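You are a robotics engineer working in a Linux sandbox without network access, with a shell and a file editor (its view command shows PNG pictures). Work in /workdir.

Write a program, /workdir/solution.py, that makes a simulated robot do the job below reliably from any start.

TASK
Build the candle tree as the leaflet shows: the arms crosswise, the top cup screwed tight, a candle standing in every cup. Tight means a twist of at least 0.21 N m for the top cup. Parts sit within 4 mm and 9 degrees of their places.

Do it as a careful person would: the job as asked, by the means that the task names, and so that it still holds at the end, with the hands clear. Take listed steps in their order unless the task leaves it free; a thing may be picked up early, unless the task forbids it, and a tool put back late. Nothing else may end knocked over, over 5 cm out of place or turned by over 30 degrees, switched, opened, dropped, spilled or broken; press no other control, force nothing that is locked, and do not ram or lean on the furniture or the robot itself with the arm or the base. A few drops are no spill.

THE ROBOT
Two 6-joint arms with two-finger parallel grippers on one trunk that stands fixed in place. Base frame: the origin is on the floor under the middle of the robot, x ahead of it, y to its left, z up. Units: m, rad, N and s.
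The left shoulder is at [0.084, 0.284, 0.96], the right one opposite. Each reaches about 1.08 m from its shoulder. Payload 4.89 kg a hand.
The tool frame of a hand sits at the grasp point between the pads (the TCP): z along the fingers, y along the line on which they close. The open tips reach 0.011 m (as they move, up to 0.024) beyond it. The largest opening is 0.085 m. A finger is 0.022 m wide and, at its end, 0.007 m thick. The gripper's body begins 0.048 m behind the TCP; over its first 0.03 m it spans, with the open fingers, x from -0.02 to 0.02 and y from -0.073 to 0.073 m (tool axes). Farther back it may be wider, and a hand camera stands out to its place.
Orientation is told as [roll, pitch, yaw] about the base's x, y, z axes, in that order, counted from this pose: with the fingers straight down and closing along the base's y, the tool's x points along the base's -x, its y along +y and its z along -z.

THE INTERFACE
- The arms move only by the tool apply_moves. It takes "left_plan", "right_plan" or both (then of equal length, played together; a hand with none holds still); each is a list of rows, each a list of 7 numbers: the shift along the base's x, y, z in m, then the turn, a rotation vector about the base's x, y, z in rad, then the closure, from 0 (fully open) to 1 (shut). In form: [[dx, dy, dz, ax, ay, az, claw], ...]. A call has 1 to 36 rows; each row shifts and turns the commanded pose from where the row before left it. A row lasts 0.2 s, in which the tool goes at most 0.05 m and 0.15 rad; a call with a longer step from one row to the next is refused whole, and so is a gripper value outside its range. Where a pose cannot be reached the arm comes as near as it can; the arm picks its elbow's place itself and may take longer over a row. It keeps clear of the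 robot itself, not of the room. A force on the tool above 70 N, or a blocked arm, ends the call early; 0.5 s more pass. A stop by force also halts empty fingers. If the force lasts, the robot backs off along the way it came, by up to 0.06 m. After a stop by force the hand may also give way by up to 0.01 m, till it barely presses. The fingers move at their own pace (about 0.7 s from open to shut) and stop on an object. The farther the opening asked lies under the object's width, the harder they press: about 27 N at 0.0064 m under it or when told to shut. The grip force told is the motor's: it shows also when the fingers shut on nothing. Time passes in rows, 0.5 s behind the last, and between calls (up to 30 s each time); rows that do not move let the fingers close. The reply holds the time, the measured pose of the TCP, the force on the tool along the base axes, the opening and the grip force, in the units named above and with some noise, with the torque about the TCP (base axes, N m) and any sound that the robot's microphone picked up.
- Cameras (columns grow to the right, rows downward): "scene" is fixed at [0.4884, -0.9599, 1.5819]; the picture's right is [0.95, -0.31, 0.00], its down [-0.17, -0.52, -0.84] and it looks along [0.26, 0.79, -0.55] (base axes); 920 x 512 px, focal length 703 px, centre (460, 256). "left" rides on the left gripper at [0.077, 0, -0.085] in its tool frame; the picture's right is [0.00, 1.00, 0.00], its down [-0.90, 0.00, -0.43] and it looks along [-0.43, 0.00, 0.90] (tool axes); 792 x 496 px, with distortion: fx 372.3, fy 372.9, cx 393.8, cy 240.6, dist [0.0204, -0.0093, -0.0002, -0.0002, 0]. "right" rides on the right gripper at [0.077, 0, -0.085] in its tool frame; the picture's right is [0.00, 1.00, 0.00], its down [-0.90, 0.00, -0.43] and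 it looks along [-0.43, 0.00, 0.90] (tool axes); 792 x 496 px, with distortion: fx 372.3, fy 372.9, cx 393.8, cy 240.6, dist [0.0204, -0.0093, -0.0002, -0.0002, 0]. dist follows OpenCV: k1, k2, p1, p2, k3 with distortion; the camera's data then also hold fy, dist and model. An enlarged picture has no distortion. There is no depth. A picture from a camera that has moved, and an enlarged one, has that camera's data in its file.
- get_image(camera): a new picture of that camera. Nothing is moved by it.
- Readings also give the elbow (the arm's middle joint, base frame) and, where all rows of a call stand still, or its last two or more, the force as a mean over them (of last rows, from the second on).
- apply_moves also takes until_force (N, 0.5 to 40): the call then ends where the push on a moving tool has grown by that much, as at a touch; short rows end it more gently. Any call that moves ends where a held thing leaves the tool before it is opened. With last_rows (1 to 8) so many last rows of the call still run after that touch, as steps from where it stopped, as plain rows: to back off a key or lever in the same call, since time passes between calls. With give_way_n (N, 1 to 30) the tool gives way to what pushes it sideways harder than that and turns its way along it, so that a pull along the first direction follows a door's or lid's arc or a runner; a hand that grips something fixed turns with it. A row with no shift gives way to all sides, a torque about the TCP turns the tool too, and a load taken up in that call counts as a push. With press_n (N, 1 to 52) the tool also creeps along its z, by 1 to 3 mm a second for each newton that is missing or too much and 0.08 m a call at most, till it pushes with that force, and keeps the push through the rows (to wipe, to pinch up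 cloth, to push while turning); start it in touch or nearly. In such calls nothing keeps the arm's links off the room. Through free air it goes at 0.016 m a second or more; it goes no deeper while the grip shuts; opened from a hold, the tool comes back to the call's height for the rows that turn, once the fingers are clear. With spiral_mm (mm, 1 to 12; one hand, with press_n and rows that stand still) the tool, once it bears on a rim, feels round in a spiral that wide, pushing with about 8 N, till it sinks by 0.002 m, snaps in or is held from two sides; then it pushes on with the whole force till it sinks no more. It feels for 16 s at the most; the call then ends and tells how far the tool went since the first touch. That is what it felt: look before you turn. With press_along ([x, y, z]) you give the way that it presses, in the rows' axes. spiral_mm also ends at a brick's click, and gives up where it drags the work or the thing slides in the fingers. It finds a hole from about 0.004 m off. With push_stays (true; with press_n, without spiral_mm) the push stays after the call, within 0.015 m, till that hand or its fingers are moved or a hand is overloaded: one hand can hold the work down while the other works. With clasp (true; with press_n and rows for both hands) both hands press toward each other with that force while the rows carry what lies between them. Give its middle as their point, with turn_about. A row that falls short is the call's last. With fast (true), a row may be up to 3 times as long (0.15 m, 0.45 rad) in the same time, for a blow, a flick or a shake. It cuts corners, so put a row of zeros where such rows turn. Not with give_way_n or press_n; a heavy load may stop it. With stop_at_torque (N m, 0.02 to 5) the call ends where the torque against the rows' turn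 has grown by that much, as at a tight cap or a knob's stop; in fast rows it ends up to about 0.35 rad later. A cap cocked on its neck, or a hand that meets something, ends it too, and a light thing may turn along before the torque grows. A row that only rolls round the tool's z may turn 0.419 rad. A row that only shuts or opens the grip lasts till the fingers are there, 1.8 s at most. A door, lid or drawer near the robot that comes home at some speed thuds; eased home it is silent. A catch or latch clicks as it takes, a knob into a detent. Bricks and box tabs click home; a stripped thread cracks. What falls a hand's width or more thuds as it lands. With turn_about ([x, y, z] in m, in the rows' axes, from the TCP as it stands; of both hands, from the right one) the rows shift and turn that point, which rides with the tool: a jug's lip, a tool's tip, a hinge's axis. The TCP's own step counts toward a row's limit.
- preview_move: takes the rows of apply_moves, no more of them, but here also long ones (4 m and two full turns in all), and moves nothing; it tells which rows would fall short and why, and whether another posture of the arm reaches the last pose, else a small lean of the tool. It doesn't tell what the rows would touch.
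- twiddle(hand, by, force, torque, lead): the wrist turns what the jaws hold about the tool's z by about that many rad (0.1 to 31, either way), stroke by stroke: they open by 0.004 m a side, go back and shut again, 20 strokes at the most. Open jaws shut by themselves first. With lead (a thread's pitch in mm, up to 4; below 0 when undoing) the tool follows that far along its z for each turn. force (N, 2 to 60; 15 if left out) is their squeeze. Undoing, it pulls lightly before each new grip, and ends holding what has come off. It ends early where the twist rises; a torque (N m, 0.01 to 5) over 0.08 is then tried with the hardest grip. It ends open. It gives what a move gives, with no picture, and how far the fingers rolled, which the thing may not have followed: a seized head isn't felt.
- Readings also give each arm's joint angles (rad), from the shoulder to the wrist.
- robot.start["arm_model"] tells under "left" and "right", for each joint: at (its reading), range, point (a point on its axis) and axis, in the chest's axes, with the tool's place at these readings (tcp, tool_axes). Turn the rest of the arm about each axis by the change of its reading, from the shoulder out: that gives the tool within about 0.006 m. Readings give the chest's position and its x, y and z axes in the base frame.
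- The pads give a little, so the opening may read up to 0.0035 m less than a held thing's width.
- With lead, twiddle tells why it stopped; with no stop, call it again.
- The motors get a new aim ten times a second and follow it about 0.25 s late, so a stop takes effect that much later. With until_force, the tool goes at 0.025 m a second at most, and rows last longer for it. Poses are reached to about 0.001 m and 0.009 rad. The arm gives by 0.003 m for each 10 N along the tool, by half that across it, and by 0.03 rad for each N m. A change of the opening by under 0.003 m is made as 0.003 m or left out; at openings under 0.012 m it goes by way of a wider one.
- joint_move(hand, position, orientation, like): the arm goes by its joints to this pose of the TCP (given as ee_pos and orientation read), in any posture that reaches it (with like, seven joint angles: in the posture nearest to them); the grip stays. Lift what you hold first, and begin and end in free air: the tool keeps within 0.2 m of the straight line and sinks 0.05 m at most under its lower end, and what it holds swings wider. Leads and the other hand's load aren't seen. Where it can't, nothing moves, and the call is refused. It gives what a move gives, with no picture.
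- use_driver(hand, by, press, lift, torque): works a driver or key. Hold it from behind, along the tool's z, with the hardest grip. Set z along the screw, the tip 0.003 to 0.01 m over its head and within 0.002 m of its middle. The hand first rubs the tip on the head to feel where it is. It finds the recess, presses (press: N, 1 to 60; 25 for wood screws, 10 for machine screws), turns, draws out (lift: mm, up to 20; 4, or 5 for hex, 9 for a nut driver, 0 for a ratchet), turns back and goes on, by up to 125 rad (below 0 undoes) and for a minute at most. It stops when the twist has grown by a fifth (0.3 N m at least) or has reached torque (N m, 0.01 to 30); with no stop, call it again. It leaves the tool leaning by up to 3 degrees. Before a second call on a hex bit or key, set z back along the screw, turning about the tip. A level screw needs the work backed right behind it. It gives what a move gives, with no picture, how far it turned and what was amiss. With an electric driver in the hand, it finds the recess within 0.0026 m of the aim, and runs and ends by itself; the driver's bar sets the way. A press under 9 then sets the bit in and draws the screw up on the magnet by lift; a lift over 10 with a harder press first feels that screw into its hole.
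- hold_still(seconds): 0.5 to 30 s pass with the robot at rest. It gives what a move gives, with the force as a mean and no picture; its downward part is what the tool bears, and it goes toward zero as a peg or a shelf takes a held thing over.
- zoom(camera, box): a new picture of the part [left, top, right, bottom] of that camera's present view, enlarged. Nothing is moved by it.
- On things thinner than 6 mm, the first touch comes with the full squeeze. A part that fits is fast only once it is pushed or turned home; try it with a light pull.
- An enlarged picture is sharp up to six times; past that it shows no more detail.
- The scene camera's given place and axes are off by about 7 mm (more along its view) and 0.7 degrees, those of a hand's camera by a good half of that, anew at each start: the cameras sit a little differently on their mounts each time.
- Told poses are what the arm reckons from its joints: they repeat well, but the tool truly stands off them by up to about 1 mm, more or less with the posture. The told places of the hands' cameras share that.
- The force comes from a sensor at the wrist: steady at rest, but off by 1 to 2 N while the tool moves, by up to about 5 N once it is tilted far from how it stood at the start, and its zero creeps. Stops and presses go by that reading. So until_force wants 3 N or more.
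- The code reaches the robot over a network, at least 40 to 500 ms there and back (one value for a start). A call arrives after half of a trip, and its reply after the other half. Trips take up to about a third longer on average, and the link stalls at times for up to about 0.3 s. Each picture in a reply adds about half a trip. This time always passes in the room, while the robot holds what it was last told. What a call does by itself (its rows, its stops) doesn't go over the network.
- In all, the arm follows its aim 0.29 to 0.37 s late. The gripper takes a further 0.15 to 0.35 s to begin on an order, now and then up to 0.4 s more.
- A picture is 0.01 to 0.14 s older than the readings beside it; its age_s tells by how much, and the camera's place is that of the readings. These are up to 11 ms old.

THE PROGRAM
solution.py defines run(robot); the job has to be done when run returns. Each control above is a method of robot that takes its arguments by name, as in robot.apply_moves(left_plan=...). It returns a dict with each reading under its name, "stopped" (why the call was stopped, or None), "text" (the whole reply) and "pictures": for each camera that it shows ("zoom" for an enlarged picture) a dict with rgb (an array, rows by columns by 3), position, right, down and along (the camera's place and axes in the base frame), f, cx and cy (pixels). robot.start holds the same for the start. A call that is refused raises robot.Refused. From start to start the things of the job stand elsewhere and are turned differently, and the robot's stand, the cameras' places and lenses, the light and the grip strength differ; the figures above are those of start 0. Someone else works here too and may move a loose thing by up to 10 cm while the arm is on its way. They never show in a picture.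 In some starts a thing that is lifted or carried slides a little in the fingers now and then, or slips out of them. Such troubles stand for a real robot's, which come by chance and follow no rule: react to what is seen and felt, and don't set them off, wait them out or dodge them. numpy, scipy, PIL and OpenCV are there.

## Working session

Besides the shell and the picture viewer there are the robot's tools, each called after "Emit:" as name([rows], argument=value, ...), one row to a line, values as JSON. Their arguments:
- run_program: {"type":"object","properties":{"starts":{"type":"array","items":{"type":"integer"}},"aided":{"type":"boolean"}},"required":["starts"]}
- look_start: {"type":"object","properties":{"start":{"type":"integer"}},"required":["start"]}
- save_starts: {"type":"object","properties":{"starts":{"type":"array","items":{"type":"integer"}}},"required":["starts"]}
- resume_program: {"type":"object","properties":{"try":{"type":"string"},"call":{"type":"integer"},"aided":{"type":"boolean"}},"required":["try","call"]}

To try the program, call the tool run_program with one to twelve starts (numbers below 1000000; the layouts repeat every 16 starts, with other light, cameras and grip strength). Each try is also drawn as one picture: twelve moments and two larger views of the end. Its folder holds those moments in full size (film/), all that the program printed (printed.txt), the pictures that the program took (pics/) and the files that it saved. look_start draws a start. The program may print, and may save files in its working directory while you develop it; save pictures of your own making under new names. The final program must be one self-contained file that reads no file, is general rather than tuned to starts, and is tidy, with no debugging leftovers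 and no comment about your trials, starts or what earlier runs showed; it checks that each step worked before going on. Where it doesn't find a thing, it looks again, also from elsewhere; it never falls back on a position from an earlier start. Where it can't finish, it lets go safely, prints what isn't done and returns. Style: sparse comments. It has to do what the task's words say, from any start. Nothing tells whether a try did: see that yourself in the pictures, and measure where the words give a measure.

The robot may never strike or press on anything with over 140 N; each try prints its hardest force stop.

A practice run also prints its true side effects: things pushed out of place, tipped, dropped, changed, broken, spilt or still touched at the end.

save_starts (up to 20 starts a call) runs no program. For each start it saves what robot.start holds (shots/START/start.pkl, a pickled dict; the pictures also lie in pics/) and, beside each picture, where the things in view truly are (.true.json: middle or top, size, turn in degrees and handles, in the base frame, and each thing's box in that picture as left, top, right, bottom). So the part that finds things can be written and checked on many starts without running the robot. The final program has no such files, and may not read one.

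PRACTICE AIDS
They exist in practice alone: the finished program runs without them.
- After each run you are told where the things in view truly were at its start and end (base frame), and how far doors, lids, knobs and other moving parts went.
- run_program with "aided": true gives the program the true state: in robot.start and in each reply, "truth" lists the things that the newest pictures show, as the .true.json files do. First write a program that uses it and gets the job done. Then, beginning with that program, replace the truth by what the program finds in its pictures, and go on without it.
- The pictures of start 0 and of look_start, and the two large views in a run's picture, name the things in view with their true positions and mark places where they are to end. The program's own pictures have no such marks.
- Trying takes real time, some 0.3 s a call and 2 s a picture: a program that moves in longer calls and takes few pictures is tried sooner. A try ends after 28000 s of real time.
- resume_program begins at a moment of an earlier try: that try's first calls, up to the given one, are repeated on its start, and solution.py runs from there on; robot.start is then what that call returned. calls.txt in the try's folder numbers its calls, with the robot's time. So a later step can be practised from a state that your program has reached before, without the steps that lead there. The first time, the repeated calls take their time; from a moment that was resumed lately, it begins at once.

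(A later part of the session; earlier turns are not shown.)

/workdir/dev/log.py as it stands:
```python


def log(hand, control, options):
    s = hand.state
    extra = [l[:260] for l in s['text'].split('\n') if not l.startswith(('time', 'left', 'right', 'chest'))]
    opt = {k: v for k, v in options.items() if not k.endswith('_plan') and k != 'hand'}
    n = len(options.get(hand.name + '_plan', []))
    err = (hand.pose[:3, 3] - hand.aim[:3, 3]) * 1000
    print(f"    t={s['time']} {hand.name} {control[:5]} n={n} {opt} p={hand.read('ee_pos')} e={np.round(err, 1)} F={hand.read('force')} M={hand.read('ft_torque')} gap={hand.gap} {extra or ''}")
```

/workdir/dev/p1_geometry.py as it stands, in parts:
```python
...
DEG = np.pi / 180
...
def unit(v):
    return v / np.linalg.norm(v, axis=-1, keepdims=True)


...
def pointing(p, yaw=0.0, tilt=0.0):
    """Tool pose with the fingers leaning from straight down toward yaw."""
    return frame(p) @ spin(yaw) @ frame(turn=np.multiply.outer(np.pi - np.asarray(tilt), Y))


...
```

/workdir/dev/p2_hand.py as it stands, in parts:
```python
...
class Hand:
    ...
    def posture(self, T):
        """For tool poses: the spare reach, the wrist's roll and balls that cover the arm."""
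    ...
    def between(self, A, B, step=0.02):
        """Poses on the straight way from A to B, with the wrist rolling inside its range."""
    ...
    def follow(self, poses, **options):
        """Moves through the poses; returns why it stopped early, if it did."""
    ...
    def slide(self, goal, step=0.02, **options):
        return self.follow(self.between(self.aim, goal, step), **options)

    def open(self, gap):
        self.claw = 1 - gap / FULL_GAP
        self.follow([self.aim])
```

```bash
cd /workdir; cat > dev/t_survey.py <<'EOF'


def run(robot):
    L, R = Hand(robot, 'left'), Hand(robot, 'right')
    tr = [t for t in robot.start['truth'] if 'foot' in t['name']]
    VIEWS = {'left': [(0.68, 0.48, 1.06, 0, -10), (0.84, 0.45, 1.03, 0, 5), (0.83, 0.17, 1.03, -20, 5), (0.70, 0.10, 1.05, -20, -10)],
             'right': [(0.68, -0.36, 1.06, 0, -10), (0.84, -0.33, 1.03, 0, 5), (0.78, -0.08, 1.04, 20, 0)]}
    for h in (R, L):
        h.claw = 0
        h.slide(h.home, 0.04)
    for h in (L, R):
        for x, y, z, yaw, tilt in VIEWS[h.name]:
            T = pointing([x, y, z], yaw * DEG, tilt * DEG)
            print('spare', h.posture(T[None])[:2])
            h.follow([*h.between(h.aim, T, 0.04), T])
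            r = robot.get_image(camera=h.name)
            tr += [t for t in r['truth'] if 'foot' in t['name']]
        c = np.array(tr[0]['centre']); c[2] = 0.82
        toward = np.arctan2(c[1] - h.shoulder[1], c[0] - h.shoulder[0])
        for dyaw, tilt, dist in ((0, 25, 0.26), (-95, 0, 0.25), (95, 0, 0.25)):
            T = pointing([0, 0, 0], toward + dyaw * DEG, tilt * DEG)
            cam, along = T[:3, :3] @ [0.077, 0, -0.085], T[:3, :3] @ [-0.43, 0, 0.9]
            T[:3, 3] = c - dist * along - cam
            T[2, 3] = max(T[2, 3], 0.97)
            while h.posture(T[None])[0][0] < 0.002: T[:2, 3] -= 0.01 * unit(T[:2, 3] - h.shoulder[:2])
            h.follow([*h.between(h.aim, T, 0.04), T])
            r = robot.get_image(camera=h.name)
        robot.zoom(camera=h.name, box=[198, 50, 594, 298])
        h.slide(h.home, 0.04)
    import json
    json.dump(r['truth'] + robot.get_image(camera='scene')['truth'], open('truth.json', 'w'))
EOF
cat dev/p1_geometry.py dev/p2_hand.py dev/log.py dev/t_survey.py > solution.py
```

```text
(no output)
```

Emit:
run_program(starts=[0,1,2,3,4,5,6,7,8,9,10,11], aided=true)

```text
start 0: the program ran to its end; ended at 60 s after 33 calls; force stops 0; side effects: none; picture: runs/011_start0/film.png
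truly, at the start (base frame, m): candle tree foot middle [0.77, 0.025, 0.822], turned 0.0 degrees; birch bead middle [0.996, 0.038, 0.754], turned -60.0 degrees; long arm middle [0.744, 0.399, 0.753], turned -84.0 degrees; birch bead middle [1.03, 0.48, 0.754], turned -18.0 degrees; medium arm middle [0.933, 0.533, 0.753], turned -119.0 degrees; birch bead middle [0.846, 0.332, 0.754], turned -171.0 degrees; short arm middle [0.937, 0.237, 0.753], turned 30.0 degrees; beeswax candle middle [0.852, -0.136, 0.788], turned -90.0 degrees; beeswax candle middle [0.852, -0.192, 0.788], turned -90.0 degrees; beeswax candle middle [0.852, -0.248, 0.788], turned -90.0 degrees; beeswax candle middle [0.852, -0.304, 0.788], turned -90.0 degrees; beeswax candle middle [0.908, -0.164, 0.788], turned -90.0 degrees; beeswax candle middle [0.908, -0.22, 0.788], turned -90.0 degrees; beeswax candle middle [0.908, -0.276, 0.788], turned -90.0 degrees; top cup middle [0.895, -0.028, 0.757], turned -79.0 degrees
truly, at the end (base frame, m): candle tree foot middle [0.77, 0.025, 0.822], turned 0.0 degrees; birch bead middle [0.996, 0.038, 0.754], turned -60.0 degrees; long arm middle [0.744, 0.399, 0.753], turned -84.0 degrees; birch bead middle [1.03, 0.48, 0.754], turned -18.0 degrees; medium arm middle [0.933, 0.533, 0.753], turned -119.0 degrees; birch bead middle [0.846, 0.332, 0.754], turned -171.0 degrees; short arm middle [0.937, 0.237, 0.753], turned 30.0 degrees; beeswax candle middle [0.852, -0.136, 0.788], turned -90.0 degrees; beeswax candle middle [0.852, -0.192, 0.788], turned -90.0 degrees; beeswax candle middle [0.852, -0.248, 0.788], turned -90.0 degrees; beeswax candle middle [0.852, -0.304, 0.788], turned -90.0 degrees; beeswax candle middle [0.908, -0.164, 0.788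], turned -90.0 degrees; beeswax candle middle [0.908, -0.22, 0.788], turned -90.0 degrees; beeswax candle middle [0.908, -0.276, 0.788], turned -90.0 degrees; top cup middle [0.895, -0.028, 0.757], turned -79.0 degrees
apply n=8 {} p=[ 0.4192 -0.4194  1.0497] e=[-0.8  0.6 -0.3] F=[-0.2  0.2  0.4] M=[-0.02  0.02  0.01] gap=0.0852 
    t=4.3 left apply n=7 {} p=[0.42   0.4202 1.0494] e=[ 0.   0.2 -0.6] F=[-0.3  0.2 -0.5] M=[-0.03 -0.03  0.  ] gap=0.0852 
spare (array([0.15627132]), array([-0.28924946]))
    t=6.5 left apply n=8 {} p=[0.6799 0.4805 1.0594] e=[-0.1  0.5 -0.6] F=[-0.1  0.2  0.2] M=[-0.01 -0.02  0.  ] gap=0.0852 
spare (array([0.09783467]), array([-0.21617163]))
    t=8.5 left apply n=6 {} p=[0.8394 0.4502 1.0302] e=[-0.6  0.2  0.2] F=[-0.4 -0.2 -0.6] M=[ 0.01 -0.05 -0.01] gap=0.0852 
spare (array([0.07110187]), array([-0.20622131]))
    t=11.0 left apply n=9 {} p=[0.8297 0.17   1.0301] e=[-0.3  0.   0.1] F=[-0.2 -0.4  0.2] M=[ 0.05 -0.02  0.  ] gap=0.0852 
spare (array([0.07958367]), array([-0.06875128]))
    t=12.7 left apply n=5 {} p=[0.6991 0.1004 1.0497] e=[-0.9  0.4 -0.3] F=[0.6 0.1 0.4] M=[0.   0.08 0.02] gap=0.0852 
    t=15.2 left apply n=9 {} p=[0.6868 0.0717 0.9699] e=[-0.6  0.8 -0.1] F=[-2.1  0.3  0.3] M=[-0.07 -0.23  0.02] gap=0.0852 
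    t=20.4 left apply n=22 {} p=[0.7853 0.0507 0.9698] e=[-1.8  0.4 -0.2] F=[-0.8 -0.5 -0.3] M=[ 0.06 -0.11 -0.01] gap=0.0852 
    t=28.1 left apply n=35 {} p=[ 0.7545 -0.0042  0.9701] e=[-3.1 -1.4  0.1] F=[-0.2 -0.1 -0.5] M=[ 0.01 -0.01  0.01] gap=0.0852 
    t=32.9 left apply n=20 {} p=[0.4169 0.4178 1.0502] e=[-3.1 -2.2  0.2] F=[-0.1 -0.3  0.3] M=[ 0.05 -0.01  0.  ] gap=0.0852 
spare (array([0.15584982]), array([0.11072645]))
    t=35.1 right apply n=8 {} p=[ 0.6794 -0.3593  1.0588] e=[-0.6  0.7 -1.2] F=[-0.2 -0.4  0.4] M=[ 0.04 -0.02 -0.03] gap=0.0852 
spare (array([0.09353989]), array([0.05785088]))
    t=37.1 right apply n=6 {} p=[ 0.84   -0.3289  1.0291] e=[ 0.   1.1 -0.9] F=[ 0.  -0.8 -0.6] M=[0.1  0.02 0.01] gap=0.0852 
spare (array([0.05611713]), array([0.0768933]))
    t=39.4 right apply n=8 {} p=[ 0.7791 -0.0798  1.0392] e=[-0.9  0.2 -0.8] F=[-0.1 -0.5 -0.3] M=[ 0.05  0.   -0.01] gap=0.0852 
    t=41.5 right apply n=7 {} p=[ 0.6893 -0.0249  0.9691] e=[-0.6  0.3 -0.9] F=[ 0.5  0.  -0.1] M=[0.03 0.04 0.04] gap=0.0852 
    t=46.8 right apply n=23 {} p=[0.755  0.0523 0.9687] e=[-1.1  0.1 -1.3] F=[-0.2 -0.9 -0.1] M=[ 0.11 -0.01 -0.01] gap=0.0852 
    t=54.5 right apply n=35 {} p=[7.856e-01 7.000e-04 9.688e-01] e=[-2.8  0.  -1.2] F=[-0.3  0.3  0. ] M=[-0.05 -0.02  0.  ] gap=0.0852 
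    t=59.9 right apply n=23 {} p=[ 0.4169 -0.4193  1.0489] e=[-3.1  0.7 -1.1] F=[-0.3 -0.1  0.2] M=[ 0.01 -0.01  0.  ] gap=0.0852

start 1: the program ran to its end; ended at 62 s after 33 calls; force stops 0; side effects: none; picture: runs/011_start1/film.png
truly, at the start (base frame, m): candle tree foot middle [0.854, 0.148, 0.822], turned 157.0 degrees; birch bead middle [0.906, 0.344, 0.754], turned 42.0 degrees; long arm middle [0.686, 0.484, 0.753], turned -102.0 degrees; birch bead middle [0.708, 0.16, 0.754], turned -164.0 degrees; medium arm middle [0.818, 0.457, 0.753], turned -72.0 degrees; birch bead middle [0.664, 0.265, 0.754], turned 150.0 degrees; short arm middle [0.95, 0.531, 0.753], turned 43.0 degrees; beeswax candle middle [0.802, -0.086, 0.788], turned -90.0 degrees; beeswax candle middle [0.802, -0.142, 0.788], turned -90.0 degrees; beeswax candle middle [0.802, -0.198, 0.788], turned -90.0 degrees; beeswax candle middle [0.802, -0.254, 0.788], turned -90.0 degrees; beeswax candle middle [0.858, -0.114, 0.788], turned -90.0 degrees; beeswax candle middle [0.858, -0.17, 0.788], turned -90.0 degrees; beeswax candle middle [0.858, -0.226, 0.788], turned -90.0 degrees; top cup middle [0.704, -0.084, 0.757], turned -102.0 degrees
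truly, at the end (base frame, m): candle tree foot middle [0.854, 0.148, 0.822], turned 157.0 degrees; birch bead middle [0.906, 0.344, 0.754], turned 42.0 degrees; long arm middle [0.686, 0.484, 0.753], turned -102.0 degrees; birch bead middle [0.708, 0.16, 0.754], turned -164.0 degrees; medium arm middle [0.818, 0.457, 0.753], turned -72.0 degrees; birch bead middle [0.664, 0.265, 0.754], turned 150.0 degrees; short arm middle [0.95, 0.531, 0.753], turned 43.0 degrees; beeswax candle middle [0.802, -0.086, 0.788], turned -90.0 degrees; beeswax candle middle [0.802, -0.142, 0.788], turned -90.0 degrees; beeswax candle middle [0.802, -0.198, 0.788], turned -90.0 degrees; beeswax candle middle [0.802, -0.254, 0.788], turned -90.0 degrees; beeswax candle middle [0.858, -0.114, 0.788], turned -90.0 degrees; beeswax candle middle [0.858, -0.17, 0.788], turned -90.0 degrees; beeswax candle middle [0.858, -0.226, 0.788], turned -90.0 degrees; top cup middle [0.704, -0.084, 0.757], turned -102.0 degrees
 right apply n=9 {} p=[ 0.4198 -0.4197  1.0496] e=[-0.2  0.3 -0.4] F=[ 0.3  0.4 -0.5] M=[-0.06  0.08 -0.01] gap=0.0851 
    t=4.9 left apply n=8 {} p=[0.42   0.4197 1.0492] e=[ 0.  -0.3 -0.8] F=[ 0.8 -0.2  0. ] M=[ 0.06  0.11 -0.01] gap=0.0851 
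spare (array([0.15637879]), array([-0.28885783]))
    t=7.2 left apply n=8 {} p=[0.6793 0.4805 1.0601] e=[-0.7  0.5  0.1] F=[-0.7 -0.2  0.3] M=[ 0.   -0.12  0.  ] gap=0.0851 
spare (array([0.09793778]), array([-0.21580978]))
    t=9.2 left apply n=6 {} p=[0.8398 0.45   1.0304] e=[-0.2  0.   0.4] F=[-0.3  0.2 -0.1] M=[-0.02 -0.04  0.  ] gap=0.0851 
spare (array([0.07110466]), array([-0.2058223]))
    t=11.8 left apply n=9 {} p=[0.8293 0.1703 1.0295] e=[-0.7  0.3 -0.5] F=[ 0.4  0.3 -0.1] M=[-0.04  0.07 -0.02] gap=0.0851 
spare (array([0.07954505]), array([-0.06833381]))
    t=13.6 left apply n=5 {} p=[0.6999 0.1007 1.05  ] e=[-0.1  0.7  0. ] F=[ 0.2  0.2 -0.1] M=[-0.02  0.    0.01] gap=0.0851 
    t=16.2 left apply n=9 {} p=[0.7645 0.179  0.9701] e=[-0.1  0.4  0.1] F=[ 0.4  0.6 -0.8] M=[-0.05  0.01 -0.05] gap=0.0851 
    t=21.4 left apply n=22 {} p=[0.8651 0.1766 0.9698] e=[-1.3  0.7 -0.2] F=[-0.2 -0.1  0. ] M=[ 0.   -0.04 -0.01] gap=0.0851 
    t=29.2 left apply n=35 {} p=[0.8451 0.1189 0.9697] e=[-1.6  0.5 -0.3] F=[ 0.3  0.1 -0.2] M=[ 0.    0.06 -0.01] gap=0.0851 
    t=34.1 left apply n=20 {} p=[0.4192 0.4205 1.0495] e=[-0.8  0.5 -0.5] F=[0.7 0.1 0.2] M=[ 0.    0.09 -0.03] gap=0.0851 
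spare (array([0.15595918]), array([0.11119449]))
    t=36.5 right apply n=8 {} p=[ 0.6792 -0.3593  1.06  ] e=[-0.8  0.7  0. ] F=[-0.5  0.  -0.2] M=[-0.03 -0.07 -0.01] gap=0.0851 
spare (array([0.0936639]), array([0.05825512]))
    t=38.4 right apply n=6 {} p=[ 0.8392 -0.3295  1.0295] e=[-0.8  0.5 -0.5] F=[-0.1 -0.2 -0.6] M=[ 0.01 -0.03 -0.02] gap=0.0851 
spare (array([0.05631775]), array([0.07722723]))
    t=40.9 right apply n=8 {} p=[ 0.7789 -0.0795  1.0393] e=[-1.1  0.5 -0.7] F=[ 0.8 -0.2 -0.3] M=[ 0.04  0.11 -0.02] gap=0.0851 
    t=43.0 right apply n=7 {} p=[0.776  0.0934 0.9699] e=[-1.1  0.4 -0.1] F=[-0.4 -0.1 -1.6] M=[ 0.06 -0.11 -0.04] gap=0.0851 
    t=48.5 right apply n=23 {} p=[0.7585 0.1131 0.9702] e=[-0.5 -0.5  0.2] F=[ 0.4 -0.3 -0.2] M=[ 0.03  0.06 -0.04] gap=0.0851 
    t=56.3 right apply n=35 {} p=[0.7894 0.0687 0.9699] e=[-1.3 -0.5 -0.1] F=[-0.2  0.1  0.1] M=[-0.02  0.   -0.02] gap=0.0851 
    t=61.8 right apply n=23 {} p=[ 0.4182 -0.4204  1.0491] e=[-1.8 -0.4 -0.9] F=[ 0.2  0.1 -0.7] M=[ 0.    0.05 -0.02] gap=0.0851

start 2: the program ran to its end; ended at 72 s after 33 calls; force stops 0; side effects: none; picture: runs/011_start2/film.png
truly, at the start (base frame, m): candle tree foot middle [0.897, 0.088, 0.822], turned -61.0 degrees; birch bead middle [0.79, 0.425, 0.754], turned -118.0 degrees; long arm middle [0.654, 0.391, 0.753], turned 97.0 degrees; birch bead middle [0.745, 0.291, 0.754], turned -121.0 degrees; medium arm middle [0.716, 0.143, 0.753], turned 62.0 degrees; birch bead middle [0.958, 0.212, 0.754], turned -4.0 degrees; short arm middle [0.96, 0.545, 0.753], turned 139.0 degrees; beeswax candle middle [0.802, -0.086, 0.788], turned -90.0 degrees; beeswax candle middle [0.802, -0.142, 0.788], turned -90.0 degrees; beeswax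 candle middle [0.802, -0.198, 0.788], turned -90.0 degrees; beeswax candle middle [0.802, -0.254, 0.788], turned -90.0 degrees; beeswax candle middle [0.858, -0.114, 0.788], turned -90.0 degrees; beeswax candle middle [0.858, -0.17, 0.788], turned -90.0 degrees; beeswax candle middle [0.858, -0.226, 0.788], turned -90.0 degrees; top cup middle [0.944, -0.095, 0.757], turned 86.0 degrees
truly, at the end (base frame, m): candle tree foot middle [0.897, 0.088, 0.822], turned -61.0 degrees; birch bead middle [0.79, 0.425, 0.754], turned -118.0 degrees; long arm middle [0.654, 0.391, 0.753], turned 97.0 degrees; birch bead middle [0.745, 0.291, 0.754], turned -121.0 degrees; medium arm middle [0.716, 0.143, 0.753], turned 62.0 degrees; birch bead middle [0.958, 0.212, 0.754], turned -4.0 degrees; short arm middle [0.96, 0.545, 0.753], turned 139.0 degrees; beeswax candle middle [0.802, -0.086, 0.788], turned -90.0 degrees; beeswax candle middle [0.802, -0.142, 0.788], turned -90.0 degrees; beeswax candle middle [0.802, -0.198, 0.788], turned -90.0 degrees; beeswax candle middle [0.802, -0.254, 0.788], turned -90.0 degrees; beeswax candle middle [0.858, -0.114, 0.788], turned -90.0 degrees; beeswax candle middle [0.858, -0.17, 0.788], turned -90.0 degrees; beeswax candle middle [0.858, -0.226, 0.788], turned -90.0 degrees; top cup middle [0.944, -0.095, 0.757], turned 86.0 degrees
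    t=2.6 right apply n=8 {} p=[ 0.4198 -0.4192  1.0505] e=[-0.2  0.8  0.5] F=[ 0.4  0.8 -0.2] M=[-0.12  0.08  0.03] gap=0.0853 
    t=5.0 left apply n=7 {} p=[0.42   0.4202 1.05  ] e=[0.  0.2 0. ] F=[0.1 0.2 0. ] M=[-0.02  0.02 -0.01] gap=0.0853 
spare (array([0.15639594]), array([-0.28919202]))
    t=7.5 left apply n=8 {} p=[0.6798 0.4807 1.0593] e=[-0.2  0.7 -0.7] F=[0.4 0.6 0. ] M=[-0.07  0.08  0.03] gap=0.0853 
spare (array([0.09798002]), array([-0.21609884]))
    t=10.1 left apply n=6 {} p=[0.8398 0.4506 1.03  ] e=[-0.2  0.6  0. ] F=[-0.4  0.2 -0.3] M=[-0.02 -0.06  0.01] gap=0.0853 
spare (array([0.07120898]), array([-0.20605801]))
    t=13.3 left apply n=9 {} p=[0.83   0.1706 1.0304] e=[0.  0.6 0.4] F=[0.2 0.3 0.2] M=[-0.01  0.02  0.01] gap=0.0853 
spare (array([0.07965765]), array([-0.06855137]))
    t=15.7 left apply n=5 {} p=[0.7005 0.1015 1.0503] e=[0.5 1.5 0.3] F=[0.4 0.2 0. ] M=[-0.02  0.09  0.03] gap=0.0853 
    t=18.9 left apply n=9 {} p=[0.8086 0.1242 0.9697] e=[-0.6  1.3 -0.3] F=[0.  0.  0.6] M=[0.01 0.03 0.02] gap=0.0853 
    t=24.9 left apply n=23 {} p=[0.8811 0.1261 0.97  ] e=[-1.3  0.7  0. ] F=[-0.1  0.3  0. ] M=[-0.05 -0.02 -0.01] gap=0.0853 
    t=33.3 left apply n=35 {} p=[0.8612 0.0718 0.9703] e=[0.4 1.  0.3] F=[0.3 0.  0.2] M=[0.02 0.04 0.  ] gap=0.0853 
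    t=39.2 left apply n=20 {} p=[0.4204 0.4216 1.0497] e=[ 0.4  1.6 -0.3] F=[ 0.  -0.3  0.1] M=[0.05 0.01 0.02] gap=0.0853 
spare (array([0.15597473]), array([0.11091078]))
    t=41.7 right apply n=8 {} p=[ 0.6797 -0.3591  1.0602] e=[-0.3  0.9  0.2] F=[-0.2  0.2 -0.3] M=[-0.04 -0.03  0.03] gap=0.0853 
spare (array([0.09369176]), array([0.05799845]))
    t=44.5 right apply n=6 {} p=[ 0.8401 -0.3296  1.0302] e=[0.1 0.4 0.2] F=[0.2 0.1 0.3] M=[-0.01  0.05  0.01] gap=0.0853 
spare (array([0.05627983]), array([0.07694753]))
    t=47.5 right apply n=8 {} p=[ 0.7793 -0.0795  1.0398] e=[-0.7  0.5 -0.2] F=[ 0.  -0.6 -0.2] M=[0.1  0.02 0.01] gap=0.0853 
    t=50.3 right apply n=7 {} p=[0.8149 0.0392 0.9701] e=[-1.3  0.2  0.1] F=[ 0.4 -1.5  0.5] M=[0.14 0.09 0.07] gap=0.0853 
    t=56.3 right apply n=23 {} p=[0.7915 0.0544 0.9699] e=[ 0.2 -1.  -0.1] F=[ 0.4 -0.3  0.2] M=[0.07 0.06 0.03] gap=0.0853 
    t=64.7 right apply n=35 {} p=[0.8189 0.0066 0.9696] e=[-0.4 -2.7 -0.4] F=[-0.2  0.8 -0.3] M=[-0.12 -0.01  0.02] gap=0.0853 
    t=71.0 right apply n=22 {} p=[ 0.4194 -0.4221  1.0497] e=[-0.6 -2.1 -0.3] F=[ 0.6  0.3 -0.5] M=[-0.05  0.09  0.03] gap=0.0853

start 3: the program ran to its end; ended at 73 s after 33 calls; force stops 0; side effects: none; picture: runs/011_start3/film.png
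truly, at the start (base frame, m): candle tree foot middle [0.792, 0.063, 0.822], turned 72.0 degrees; birch bead middle [1.004, 0.548, 0.754], turned 158.0 degrees; long arm middle [0.897, 0.216, 0.753], turned -174.0 degrees; birch bead middle [1.046, 0.312, 0.754], turned -139.0 degrees; medium arm middle [0.673, 0.346, 0.753], turned 81.0 degrees; birch bead middle [0.982, 0.318, 0.754], turned -120.0 degrees; short arm middle [0.812, 0.327, 0.753], turned -4.0 degrees; beeswax candle middle [0.802, -0.136, 0.788], turned -90.0 degrees; beeswax candle middle [0.802, -0.192, 0.788], turned -90.0 degrees; beeswax candle middle [0.802, -0.248, 0.788], turned -90.0 degrees; beeswax candle middle [0.802, -0.304, 0.788], turned -90.0 degrees; beeswax candle middle [0.858, -0.164, 0.788], turned -90.0 degrees; beeswax candle middle [0.858, -0.22, 0.788], turned -90.0 degrees; beeswax candle middle [0.858, -0.276, 0.788], turned -90.0 degrees; top cup middle [0.66, -0.137, 0.757], turned -42.0 degrees
truly, at the end (base frame, m): candle tree foot middle [0.792, 0.063, 0.822], turned 72.0 degrees; birch bead middle [1.004, 0.548, 0.754], turned 158.0 degrees; long arm middle [0.897, 0.216, 0.753], turned -174.0 degrees; birch bead middle [1.046, 0.312, 0.754], turned -139.0 degrees; medium arm middle [0.673, 0.346, 0.753], turned 81.0 degrees; birch bead middle [0.982, 0.318, 0.754], turned -120.0 degrees; short arm middle [0.812, 0.327, 0.753], turned -4.0 degrees; beeswax candle middle [0.802, -0.136, 0.788], turned -90.0 degrees; beeswax candle middle [0.802, -0.192, 0.788], turned -90.0 degrees; beeswax candle middle [0.802, -0.248, 0.788], turned -90.0 degrees; beeswax candle middle [0.802, -0.304, 0.788], turned -90.0 degrees; beeswax candle middle [0.858, -0.164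, 0.788], turned -90.0 degrees; beeswax candle middle [0.858, -0.22, 0.788], turned -90.0 degrees; beeswax candle middle [0.858, -0.276, 0.788], turned -90.0 degrees; top cup middle [0.66, -0.137, 0.757], turned -42.0 degrees
4 right apply n=8 {} p=[ 0.4196 -0.4193  1.0495] e=[-0.4  0.7 -0.5] F=[ 0.2 -0.2  0.1] M=[ 0.03  0.03 -0.01] gap=0.0852 
    t=4.5 left apply n=6 {} p=[0.4197 0.4201 1.0491] e=[-0.3  0.1 -0.9] F=[0.5 0.4 0. ] M=[-0.04  0.07 -0.01] gap=0.0852 
spare (array([0.15639594]), array([-0.28919202]))
    t=7.1 left apply n=8 {} p=[0.6796 0.4804 1.0594] e=[-0.4  0.4 -0.6] F=[-0.2  0.   0.5] M=[ 0.03 -0.02  0.  ] gap=0.0852 
spare (array([0.09798002]), array([-0.21609884]))
    t=9.8 left apply n=6 {} p=[0.84   0.45   1.0297] e=[ 0.   0.  -0.3] F=[0.1 0.7 0.1] M=[-0.1   0.03 -0.03] gap=0.0852 
spare (array([0.07120898]), array([-0.20605801]))
    t=13.1 left apply n=9 {} p=[0.8294 0.1706 1.0294] e=[-0.6  0.6 -0.6] F=[ 0.1  0.7 -0.2] M=[-0.12  0.02 -0.02] gap=0.0852 
spare (array([0.07965765]), array([-0.06855137]))
    t=15.6 left apply n=5 {} p=[0.6994 0.1005 1.0502] e=[-0.6  0.5  0.2] F=[-0.1 -0.3  0.1] M=[ 0.06  0.   -0.01] gap=0.0852 
    t=18.9 left apply n=9 {} p=[0.706  0.1053 0.9701] e=[-1.1  0.9  0.1] F=[ 0.8  1.1 -0.5] M=[-0.18  0.05 -0.1 ] gap=0.0852 
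    t=24.8 left apply n=22 {} p=[0.8074 0.0909 0.9698] e=[-0.3  1.8 -0.2] F=[-0.1  0.2 -0.1] M=[-0.03 -0.02  0.  ] gap=0.0852 
    t=33.2 left apply n=35 {} p=[0.7802 0.0362 0.9698] e=[-0.9  1.7 -0.2] F=[ 0.4  0.3 -0.2] M=[-0.02  0.06 -0.01] gap=0.0852 
    t=39.5 left apply n=20 {} p=[0.4183 0.4217 1.0497] e=[-1.7  1.7 -0.3] F=[ 0.2 -0.1 -0.1] M=[ 0.02  0.03 -0.01] gap=0.0852 
spare (array([0.15597473]), array([0.11091078]))
    t=42.0 right apply n=8 {} p=[ 0.6795 -0.3595  1.0595] e=[-0.5  0.5 -0.5] F=[ 0.5 -0.5  0.2] M=[ 0.07  0.07 -0.02] gap=0.0852 
spare (array([0.09369176]), array([0.05799845]))
    t=44.7 right apply n=6 {} p=[ 0.8398 -0.3288  1.0293] e=[-0.2  1.2 -0.7] F=[-0.4  0.1 -0.4] M=[-0.03 -0.07 -0.01] gap=0.0852 
spare (array([0.05627983]), array([0.07694753]))
    t=47.8 right apply n=8 {} p=[ 0.7789 -0.0789  1.0392] e=[-1.1  1.1 -0.8] F=[ 0.4 -0.3 -0.7] M=[ 0.04  0.04 -0.01] gap=0.0852 
    t=50.7 right apply n=7 {} p=[0.7126 0.0123 0.9696] e=[-0.5  1.4 -0.4] F=[-0.2  0.1 -0.9] M=[ 0.02 -0.09 -0.01] gap=0.0852 
    t=56.8 right apply n=23 {} p=[0.7768 0.091  0.9692] e=[-0.7  1.2 -0.8] F=[-0.2 -0.2 -0.6] M=[ 0.03 -0.03 -0.01] gap=0.0852 
    t=65.3 right apply n=35 {} p=[0.8106 0.0401 0.9692] e=[-0.4  1.  -0.8] F=[-0.1  0.2 -0.3] M=[-0.03 -0.02 -0.01] gap=0.0852 
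    t=71.9 right apply n=23 {} p=[ 0.4202 -0.4188  1.0494] e=[ 0.2  1.2 -0.6] F=[ 0.4  0.1 -0.1] M=[ 0.    0.07 -0.01] gap=0.0852

start 4: the program ran to its end; ended at 63 s after 33 calls; force stops 0; side effects: none; picture: runs/011_start4/film.png
truly, at the start (base frame, m): candle tree foot middle [0.784, 0.156, 0.822], turned 13.0 degrees; birch bead middle [0.899, 0.194, 0.754], turned -142.0 degrees; long arm middle [0.646, 0.244, 0.753], turned 99.0 degrees; birch bead middle [0.927, 0.122, 0.754], turned -115.0 degrees; medium arm middle [0.798, 0.389, 0.753], turned -74.0 degrees; birch bead middle [1.002, 0.487, 0.754], turned 2.0 degrees; short arm middle [0.942, 0.356, 0.753], turned 13.0 degrees; beeswax candle middle [0.802, -0.136, 0.788], turned -90.0 degrees; beeswax candle middle [0.802, -0.192, 0.788], turned -90.0 degrees; beeswax candle middle [0.802, -0.248, 0.788], turned -90.0 degrees; beeswax candle middle [0.802, -0.304, 0.788], turned -90.0 degrees; beeswax candle middle [0.858, -0.164, 0.788], turned -90.0 degrees; beeswax candle middle [0.858, -0.22, 0.788], turned -90.0 degrees; beeswax candle middle [0.858, -0.276, 0.788], turned -90.0 degrees; top cup middle [0.667, -0.185, 0.757], turned -42.0 degrees
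truly, at the end (base frame, m): candle tree foot middle [0.784, 0.156, 0.822], turned 13.0 degrees; birch bead middle [0.899, 0.194, 0.754], turned -142.0 degrees; long arm middle [0.646, 0.244, 0.753], turned 99.0 degrees; birch bead middle [0.927, 0.122, 0.754], turned -115.0 degrees; medium arm middle [0.798, 0.389, 0.753], turned -74.0 degrees; birch bead middle [1.002, 0.487, 0.754], turned 2.0 degrees; short arm middle [0.942, 0.356, 0.753], turned 13.0 degrees; beeswax candle middle [0.802, -0.136, 0.788], turned -90.0 degrees; beeswax candle middle [0.802, -0.192, 0.788], turned -90.0 degrees; beeswax candle middle [0.802, -0.248, 0.788], turned -90.0 degrees; beeswax candle middle [0.802, -0.304, 0.788], turned -90.0 degrees; beeswax candle middle [0.858, -0.164, 0.788], turned -90.0 degrees; beeswax candle middle [0.858, -0.22, 0.788], turned -90.0 degrees; beeswax candle middle [0.858, -0.276, 0.788], turned -90.0 degrees; top cup middle [0.667, -0.185, 0.757], turned -42.0 degrees
    t=2.0 right apply n=6 {} p=[ 0.4203 -0.4197  1.0498] e=[ 0.3  0.3 -0.2] F=[ 0.7  0.6 -1. ] M=[-0.07  0.08 -0.01] gap=0.0852 
    t=4.0 left apply n=6 {} p=[0.4193 0.4205 1.0489] e=[-0.7  0.5 -1.1] F=[ 0.6  0.2 -0.2] M=[-0.01  0.1   0.01] gap=0.0852 
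spare (array([0.1561705]), array([-0.28910432]))
    t=6.3 left apply n=8 {} p=[0.6791 0.4805 1.0593] e=[-0.9  0.5 -0.7] F=[0.1 0.  0.7] M=[-0.02  0.01  0.  ] gap=0.0852 
spare (array([0.09775379]), array([-0.21604147]))
    t=8.4 left apply n=6 {} p=[0.839  0.4501 1.0294] e=[-1.   0.1 -0.6] F=[0.  0.8 0.4] M=[-0.09  0.01 -0.01] gap=0.0852 
spare (array([0.07099187]), array([-0.20609437]))
    t=11.2 left apply n=9 {} p=[0.8289 0.17   1.0296] e=[-1.1  0.  -0.4] F=[0.6 0.7 0. ] M=[-0.08  0.08 -0.01] gap=0.0852 
spare (array([0.07944977]), array([-0.06862426]))
    t=13.1 left apply n=5 {} p=[0.6995 0.1009 1.0499] e=[-0.5  0.9 -0.1] F=[0.5 0.3 0.4] M=[-0.05  0.07  0.02] gap=0.0852 
    t=15.8 left apply n=9 {} p=[0.6942 0.189  0.9697] e=[-1.   0.6 -0.3] F=[ 0.   0.6 -0.1] M=[-0.07  0.   -0.01] gap=0.0852 
    t=21.1 left apply n=22 {} p=[0.7955 0.1845 0.9695] e=[-1.4  0.9 -0.5] F=[0.  0.3 0.4] M=[-0.05  0.    0.01] gap=0.0852 
    t=29.0 left apply n=35 {} p=[0.775  0.1268 0.9696] e=[-1.1  0.3 -0.4] F=[0.4 0.6 0.1] M=[-0.08  0.05  0.  ] gap=0.0852 
    t=34.1 left apply n=20 {} p=[0.4192 0.4202 1.0492] e=[-0.8  0.2 -0.8] F=[ 0.9  0.4 -0.4] M=[-0.03  0.12  0.  ] gap=0.0852 
spare (array([0.15574956]), array([0.11087678]))
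    t=36.5 right apply n=8 {} p=[ 0.6798 -0.3589  1.0596] e=[-0.2  1.1 -0.4] F=[-0.3 -0.4 -0.1] M=[ 0.04 -0.05 -0.03] gap=0.0852 
spare (array([0.09346668]), array([0.05798304]))
    t=38.6 right apply n=6 {} p=[ 0.84   -0.3297  1.0295] e=[ 0.   0.3 -0.5] F=[-0.1  0.   0. ] M=[ 0.01 -0.04  0.02] gap=0.0852 
spare (array([0.05607125]), array([0.07701601]))
    t=41.1 right apply n=8 {} p=[ 0.7793 -0.0796  1.0396] e=[-0.7  0.4 -0.4] F=[ 0.5  0.5 -0.4] M=[-0.07  0.04 -0.01] gap=0.0852 
    t=43.5 right apply n=7 {} p=[0.7095 0.0974 0.9696] e=[-0.5  0.2 -0.4] F=[-0.4 -0.5 -1.9] M=[ 0.13 -0.18  0.04] gap=0.0852 
    t=49.0 right apply n=23 {} p=[0.729 0.15  0.969] e=[-0.1  1.  -1. ] F=[-0.1  0.2 -0.3] M=[-0.02 -0.04 -0.01] gap=0.0852 
    t=57.0 right apply n=35 {} p=[0.7669 0.1062 0.9698] e=[ 2.   2.2 -0.2] F=[-0.5  0.  -0.4] M=[ 0.   -0.09  0.  ] gap=0.0852 
    t=62.9 right apply n=24 {} p=[ 0.4209 -0.4192  1.0495] e=[ 0.9  0.8 -0.5] F=[0.5 0.3 0.2] M=[-0.03  0.07  0.01] gap=0.0852

start 5: the program ran to its end; ended at 77 s after 33 calls; force stops 0; side effects: none; picture: runs/011_start5/film.png
truly, at the start (base frame, m): candle tree foot middle [0.685, 0.149, 0.822], turned 59.0 degrees; birch bead middle [0.932, 0.509, 0.754], turned -78.0 degrees; long arm middle [0.728, 0.48, 0.753], turned -93.0 degrees; birch bead middle [0.965, 0.226, 0.754], turned -102.0 degrees; medium arm middle [0.825, 0.394, 0.753], turned 117.0 degrees; birch bead middle [0.869, 0.249, 0.754], turned -118.0 degrees; short arm middle [0.902, 0.145, 0.753], turned 156.0 degrees; beeswax candle middle [0.852, -0.036, 0.788], turned -90.0 degrees; beeswax candle middle [0.852, -0.092, 0.788], turned -90.0 degrees; beeswax candle middle [0.852, -0.148, 0.788], turned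 -90.0 degrees; beeswax candle middle [0.852, -0.204, 0.788], turned -90.0 degrees; beeswax candle middle [0.908, -0.064, 0.788], turned -90.0 degrees; beeswax candle middle [0.908, -0.12, 0.788], turned -90.0 degrees; beeswax candle middle [0.908, -0.176, 0.788], turned -90.0 degrees; top cup middle [0.903, 0.069, 0.757], turned 92.0 degrees
truly, at the end (base frame, m): candle tree foot middle [0.685, 0.149, 0.822], turned 59.0 degrees; birch bead middle [0.932, 0.509, 0.754], turned -78.0 degrees; long arm middle [0.728, 0.48, 0.753], turned -93.0 degrees; birch bead middle [0.965, 0.226, 0.754], turned -102.0 degrees; medium arm middle [0.825, 0.394, 0.753], turned 117.0 degrees; birch bead middle [0.869, 0.249, 0.754], turned -118.0 degrees; short arm middle [0.902, 0.145, 0.753], turned 156.0 degrees; beeswax candle middle [0.852, -0.036, 0.788], turned -90.0 degrees; beeswax candle middle [0.852, -0.092, 0.788], turned -90.0 degrees; beeswax candle middle [0.852, -0.148, 0.788], turned -90.0 degrees; beeswax candle middle [0.852, -0.204, 0.788], turned -90.0 degrees; beeswax candle middle [0.908, -0.064, 0.788], turned -90.0 degrees; beeswax candle middle [0.908, -0.12, 0.788], turned -90.0 degrees; beeswax candle middle [0.908, -0.176, 0.788], turned -90.0 degrees; top cup middle [0.903, 0.069, 0.757], turned 92.0 degrees
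    t=2.7 right apply n=8 {} p=[ 0.4202 -0.4192  1.0504] e=[0.2 0.8 0.4] F=[ 0.9 -0.2  0.1] M=[ 0.05  0.13 -0.01] gap=0.0851 
    t=4.5 left apply n=4 {} p=[0.4194 0.4204 1.0496] e=[-0.6  0.4 -0.4] F=[-0.3 -0.3  0.6] M=[ 0.05 -0.04 -0.01] gap=0.0851 
spare (array([0.15645725]), array([-0.28904684]))
    t=7.1 left apply n=8 {} p=[0.6799 0.4802 1.0594] e=[-0.1  0.2 -0.6] F=[-0.1  0.2  0.8] M=[-0.03 -0.03  0.01] gap=0.0851 
spare (array([0.09802605]), array([-0.21596864]))
    t=10.0 left apply n=6 {} p=[0.8393 0.4503 1.0301] e=[-0.7  0.3  0.1] F=[ 0.2 -0.4  0.2] M=[ 0.02  0.02 -0.02] gap=0.0851 
spare (array([0.0712213]), array([-0.20593105]))
    t=13.5 left apply n=9 {} p=[0.8295 0.1696 1.0299] e=[-0.5 -0.4 -0.1] F=[0.1 0.8 0.1] M=[-0.12  0.03 -0.02] gap=0.0851 
spare (array([0.07966511]), array([-0.06842434]))
    t=16.2 left apply n=5 {} p=[0.6991 0.1005 1.0502] e=[-0.9  0.5  0.2] F=[0.2 0.  0.8] M=[0.01 0.   0.01] gap=0.0851 
    t=19.7 left apply n=9 {} p=[0.598  0.1868 0.9701] e=[-0.3  0.2  0.1] F=[ 0.4  0.5 -0.4] M=[-0.11  0.01 -0.08] gap=0.0851 
    t=25.8 left apply n=22 {} p=[0.699  0.1767 0.9694] e=[-0.5  0.9 -0.6] F=[-0.2  0.1  0.5] M=[-0.03 -0.03  0.  ] gap=0.0851 
    t=34.7 left apply n=36 {} p=[0.6744 0.1206 0.97  ] e=[-0.9  0.5  0. ] F=[0.3 0.2 0.1] M=[-0.01  0.05 -0.01] gap=0.0851 
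    t=41.0 left apply n=19 {} p=[0.4194 0.4204 1.0494] e=[-0.6  0.4 -0.6] F=[ 0.4 -0.6  0.6] M=[ 0.09  0.04 -0.01] gap=0.0851 
spare (array([0.15603679]), array([0.11106116]))
    t=43.6 right apply n=8 {} p=[ 0.6803 -0.3592  1.0599] e=[ 0.3  0.8 -0.1] F=[ 0.  -0.8  0. ] M=[ 0.07  0.   -0.02] gap=0.0851 
spare (array([0.09374461]), array([0.05813065]))
    t=46.7 right apply n=6 {} p=[ 0.8399 -0.3292  1.0305] e=[-0.1  0.8  0.5] F=[ 1.  -0.6  0.1] M=[0.1  0.13 0.02] gap=0.0851 
spare (array([0.05636158]), array([0.07707027]))
    t=50.1 right apply n=8 {} p=[ 0.7799 -0.0798  1.0394] e=[-0.1  0.2 -0.6] F=[ 0.2 -0.3  0.3] M=[0.03 0.03 0.  ] gap=0.0851 
    t=53.5 right apply n=8 {} p=[0.6144 0.0856 0.9698] e=[-0.7  0.2 -0.2] F=[ 1.5 -1.  -0.1] M=[0.17 0.14 0.16] gap=0.0851 
    t=59.9 right apply n=23 {} p=[0.6648 0.1739 0.9697] e=[-1.7  0.6 -0.3] F=[1.1 0.  0.8] M=[0.   0.15 0.  ] gap=0.0851 
    t=68.6 right apply n=35 {} p=[0.7062 0.1291 0.9702] e=[-1.2  0.8  0.2] F=[ 0.6  0.  -0.4] M=[0.   0.07 0.01] gap=0.0851 
    t=75.9 right apply n=25 {} p=[ 0.418  -0.4185  1.0502] e=[-2.   1.5  0.2] F=[ 0.4 -0.1  0.6] M=[0.01 0.05 0.  ] gap=0.0851

start 6: the program ran to its end; ended at 77 s after 33 calls; force stops 0; side effects: none; picture: runs/011_start6/film.png
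truly, at the start (base frame, m): candle tree foot middle [0.843, 0.033, 0.822], turned -169.0 degrees; birch bead middle [0.986, 0.295, 0.754], turned -153.0 degrees; long arm middle [0.679, 0.362, 0.753], turned -102.0 degrees; birch bead middle [0.954, 0.193, 0.754], turned 68.0 degrees; medium arm middle [0.851, 0.243, 0.753], turned -113.0 degrees; birch bead middle [0.679, 0.158, 0.754], turned 105.0 degrees; short arm middle [0.859, 0.469, 0.753], turned -35.0 degrees; beeswax candle middle [0.802, -0.186, 0.788], turned -90.0 degrees; beeswax candle middle [0.802, -0.242, 0.788], turned -90.0 degrees; beeswax candle middle [0.802, -0.298, 0.788], turned -90.0 degrees; beeswax candle middle [0.802, -0.354, 0.788], turned -90.0 degrees; beeswax candle middle [0.858, -0.214, 0.788], turned -90.0 degrees; beeswax candle middle [0.858, -0.27, 0.788], turned -90.0 degrees; beeswax candle middle [0.858, -0.326, 0.788], turned -90.0 degrees; top cup middle [0.955, -0.268, 0.757], turned 25.0 degrees
truly, at the end (base frame, m): candle tree foot middle [0.843, 0.033, 0.822], turned -169.0 degrees; birch bead middle [0.986, 0.295, 0.754], turned -153.0 degrees; long arm middle [0.679, 0.362, 0.753], turned -102.0 degrees; birch bead middle [0.954, 0.193, 0.754], turned 68.0 degrees; medium arm middle [0.851, 0.243, 0.753], turned -113.0 degrees; birch bead middle [0.679, 0.158, 0.754], turned 105.0 degrees; short arm middle [0.859, 0.469, 0.753], turned -35.0 degrees; beeswax candle middle [0.802, -0.186, 0.788], turned -90.0 degrees; beeswax candle middle [0.802, -0.242, 0.788], turned -90.0 degrees; beeswax candle middle [0.802, -0.298, 0.788], turned -90.0 degrees; beeswax candle middle [0.802, -0.354, 0.788], turned -90.0 degrees; beeswax candle middle [0.858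, -0.214, 0.788], turned -90.0 degrees; beeswax candle middle [0.858, -0.27, 0.788], turned -90.0 degrees; beeswax candle middle [0.858, -0.326, 0.788], turned -90.0 degrees; top cup middle [0.955, -0.268, 0.757], turned 25.0 degrees
=1.9 right apply n=5 {} p=[ 0.4198 -0.4195  1.0504] e=[-0.2  0.5  0.4] F=[-0.1 -0.2 -0.4] M=[ 0.04 -0.02  0.  ] gap=0.0853 
    t=4.5 left apply n=7 {} p=[0.4199 0.4199 1.0498] e=[-0.1 -0.1 -0.2] F=[ 0.5  0.6 -0.2] M=[-0.08  0.08  0.  ] gap=0.0853 
spare (array([0.15614611]), array([-0.28891537]))
    t=7.3 left apply n=8 {} p=[0.6793 0.4804 1.0594] e=[-0.7  0.4 -0.6] F=[-1.2  0.3 -0.5] M=[-0.05 -0.15  0.02] gap=0.0853 
spare (array([0.09770785]), array([-0.21588265]))
    t=10.2 left apply n=6 {} p=[0.84   0.4499 1.0301] e=[ 0.  -0.1  0.1] F=[0.5 0.4 0.8] M=[-0.07  0.07  0.  ] gap=0.0853 
spare (array([0.07091603]), array([-0.20598562]))
    t=13.8 left apply n=9 {} p=[0.8291 0.1703 1.0298] e=[-0.9  0.3 -0.2] F=[ 0.  -0.2  0.5] M=[0.03 0.02 0.01] gap=0.0853 
spare (array([0.07937686]), array([-0.06853371]))
    t=16.6 left apply n=5 {} p=[0.6994 0.1005 1.0499] e=[-0.6  0.5 -0.1] F=[ 0.2  1.  -0.3] M=[-0.15  0.05  0.03] gap=0.0853 
    t=20.3 left apply n=9 {} p=[0.7579 0.0758 0.9701] e=[-0.4  0.9  0.1] F=[ 1.2 -0.3  1.7] M=[ 0.08  0.24 -0.01] gap=0.0853 
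    t=26.5 left apply n=22 {} p=[0.8588 0.0591 0.9694] e=[-0.   0.  -0.6] F=[0.  0.6 0. ] M=[-0.09 -0.01  0.  ] gap=0.0853 
    t=35.3 left apply n=35 {} p=[0.8323 0.0045 0.9702] e=[ 0.4 -0.1  0.2] F=[-0.4 -0.3 -1. ] M=[ 0.04 -0.05 -0.01] gap=0.0853 
    t=41.7 left apply n=20 {} p=[0.4199 0.4204 1.0497] e=[-0.1  0.4 -0.3] F=[ 0.2  0.  -0.5] M=[-0.01  0.03  0.01] gap=0.0853 
spare (array([0.15572608]), array([0.1110101]))
    t=44.5 right apply n=8 {} p=[ 0.6802 -0.3594  1.06  ] e=[0.2 0.6 0. ] F=[-0.6 -1.1  0.6] M=[ 0.15 -0.1  -0.03] gap=0.0853 
spare (array([0.09342801]), array([0.05810749]))
    t=47.5 right apply n=6 {} p=[ 0.8398 -0.3298  1.0292] e=[-0.2  0.2 -0.8] F=[-0.2  0.2  0.2] M=[-0.05 -0.01  0.  ] gap=0.0853 
spare (array([0.05606997]), array([0.07717293]))
    t=50.9 right apply n=8 {} p=[ 0.7792 -0.0792  1.0393] e=[-0.8  0.8 -0.7] F=[-0.3 -1.3  0.3] M=[ 0.19 -0.05  0.  ] gap=0.0853 
    t=54.1 right apply n=7 {} p=[ 0.7604 -0.0145  0.9696] e=[-0.8 -0.2 -0.4] F=[-1.5  0.2  0.3] M=[-0.04 -0.16 -0.01] gap=0.0853 
    t=60.5 right apply n=23 {} p=[0.8042 0.0447 0.9689] e=[-0.4 -0.1 -1.1] F=[-0.2 -0.6  0.2] M=[ 0.08 -0.03  0.  ] gap=0.0853 
    t=69.4 right apply n=35 {} p=[ 0.8359 -0.0065  0.9693] e=[ 1.8 -0.4 -0.7] F=[-1.  -0.2  0. ] M=[ 0.02 -0.13 -0.01] gap=0.0853 
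    t=76.2 right apply n=22 {} p=[ 0.422  -0.4198  1.0501] e=[2.  0.2 0.1] F=[-0.3  0.2  0.5] M=[-0.03 -0.02 -0.01] gap=0.0853

start 7: the program ran to its end; ended at 65 s after 33 calls; force stops 0; side effects: none; picture: runs/011_start7/film.png
truly, at the start (base frame, m): candle tree foot middle [0.888, 0.131, 0.822], turned -98.0 degrees; birch bead middle [0.99, 0.228, 0.754], turned -177.0 degrees; long arm middle [0.685, 0.409, 0.753], turned -109.0 degrees; birch bead middle [0.91, 0.458, 0.754], turned -46.0 degrees; medium arm middle [0.795, 0.49, 0.753], turned 84.0 degrees; birch bead middle [0.994, 0.024, 0.754], turned 149.0 degrees; short arm middle [0.904, 0.334, 0.753], turned 138.0 degrees; beeswax candle middle [0.852, -0.086, 0.788], turned -90.0 degrees; beeswax candle middle [0.852, -0.142, 0.788], turned -90.0 degrees; beeswax candle middle [0.852, -0.198, 0.788], turned -90.0 degrees; beeswax candle middle [0.852, -0.254, 0.788], turned -90.0 degrees; beeswax candle middle [0.908, -0.114, 0.788], turned -90.0 degrees; beeswax candle middle [0.908, -0.17, 0.788], turned -90.0 degrees; beeswax candle middle [0.908, -0.226, 0.788], turned -90.0 degrees; top cup middle [0.791, 0.006, 0.757], turned -105.0 degrees
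truly, at the end (base frame, m): candle tree foot middle [0.888, 0.131, 0.822], turned -98.0 degrees; birch bead middle [0.99, 0.228, 0.754], turned -177.0 degrees; long arm middle [0.685, 0.409, 0.753], turned -109.0 degrees; birch bead middle [0.91, 0.458, 0.754], turned -46.0 degrees; medium arm middle [0.795, 0.49, 0.753], turned 84.0 degrees; birch bead middle [0.994, 0.024, 0.754], turned 149.0 degrees; short arm middle [0.904, 0.334, 0.753], turned 138.0 degrees; beeswax candle middle [0.852, -0.086, 0.788], turned -90.0 degrees; beeswax candle middle [0.852, -0.142, 0.788], turned -90.0 degrees; beeswax candle middle [0.852, -0.198, 0.788], turned -90.0 degrees; beeswax candle middle [0.852, -0.254, 0.788], turned -90.0 degrees; beeswax candle middle [0.908, -0.114, 0.788], turned -90.0 degrees; beeswax candle middle [0.908, -0.17, 0.788], turned -90.0 degrees; beeswax candle middle [0.908, -0.226, 0.788], turned -90.0 degrees; top cup middle [0.791, 0.006, 0.757], turned -105.0 degrees
    t=2.4 right apply n=8 {} p=[ 0.4194 -0.4195  1.0499] e=[-0.6  0.5 -0.1] F=[ 0.2 -0.6 -0.1] M=[0.08 0.03 0.  ] gap=0.0853 
    t=4.6 left apply n=7 {} p=[0.4191 0.4206 1.0503] e=[-0.9  0.6  0.3] F=[ 0.9 -0.3  0.1] M=[0.06 0.14 0.  ] gap=0.0853 
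spare (array([0.15618499]), array([-0.28881403]))
    t=7.0 left apply n=8 {} p=[0.6797 0.4806 1.0596] e=[-0.3  0.6 -0.4] F=[0.5 0.3 0.5] M=[-0.05  0.04  0.01] gap=0.0853 
spare (array([0.0977612]), array([-0.21578114]))
    t=9.2 left apply n=6 {} p=[0.8394 0.4508 1.0303] e=[-0.6  0.8  0.3] F=[-0.3 -0.1  0.1] M=[ 0.01 -0.03  0.01] gap=0.0853 
spare (array([0.07093495]), array([-0.20584051]))
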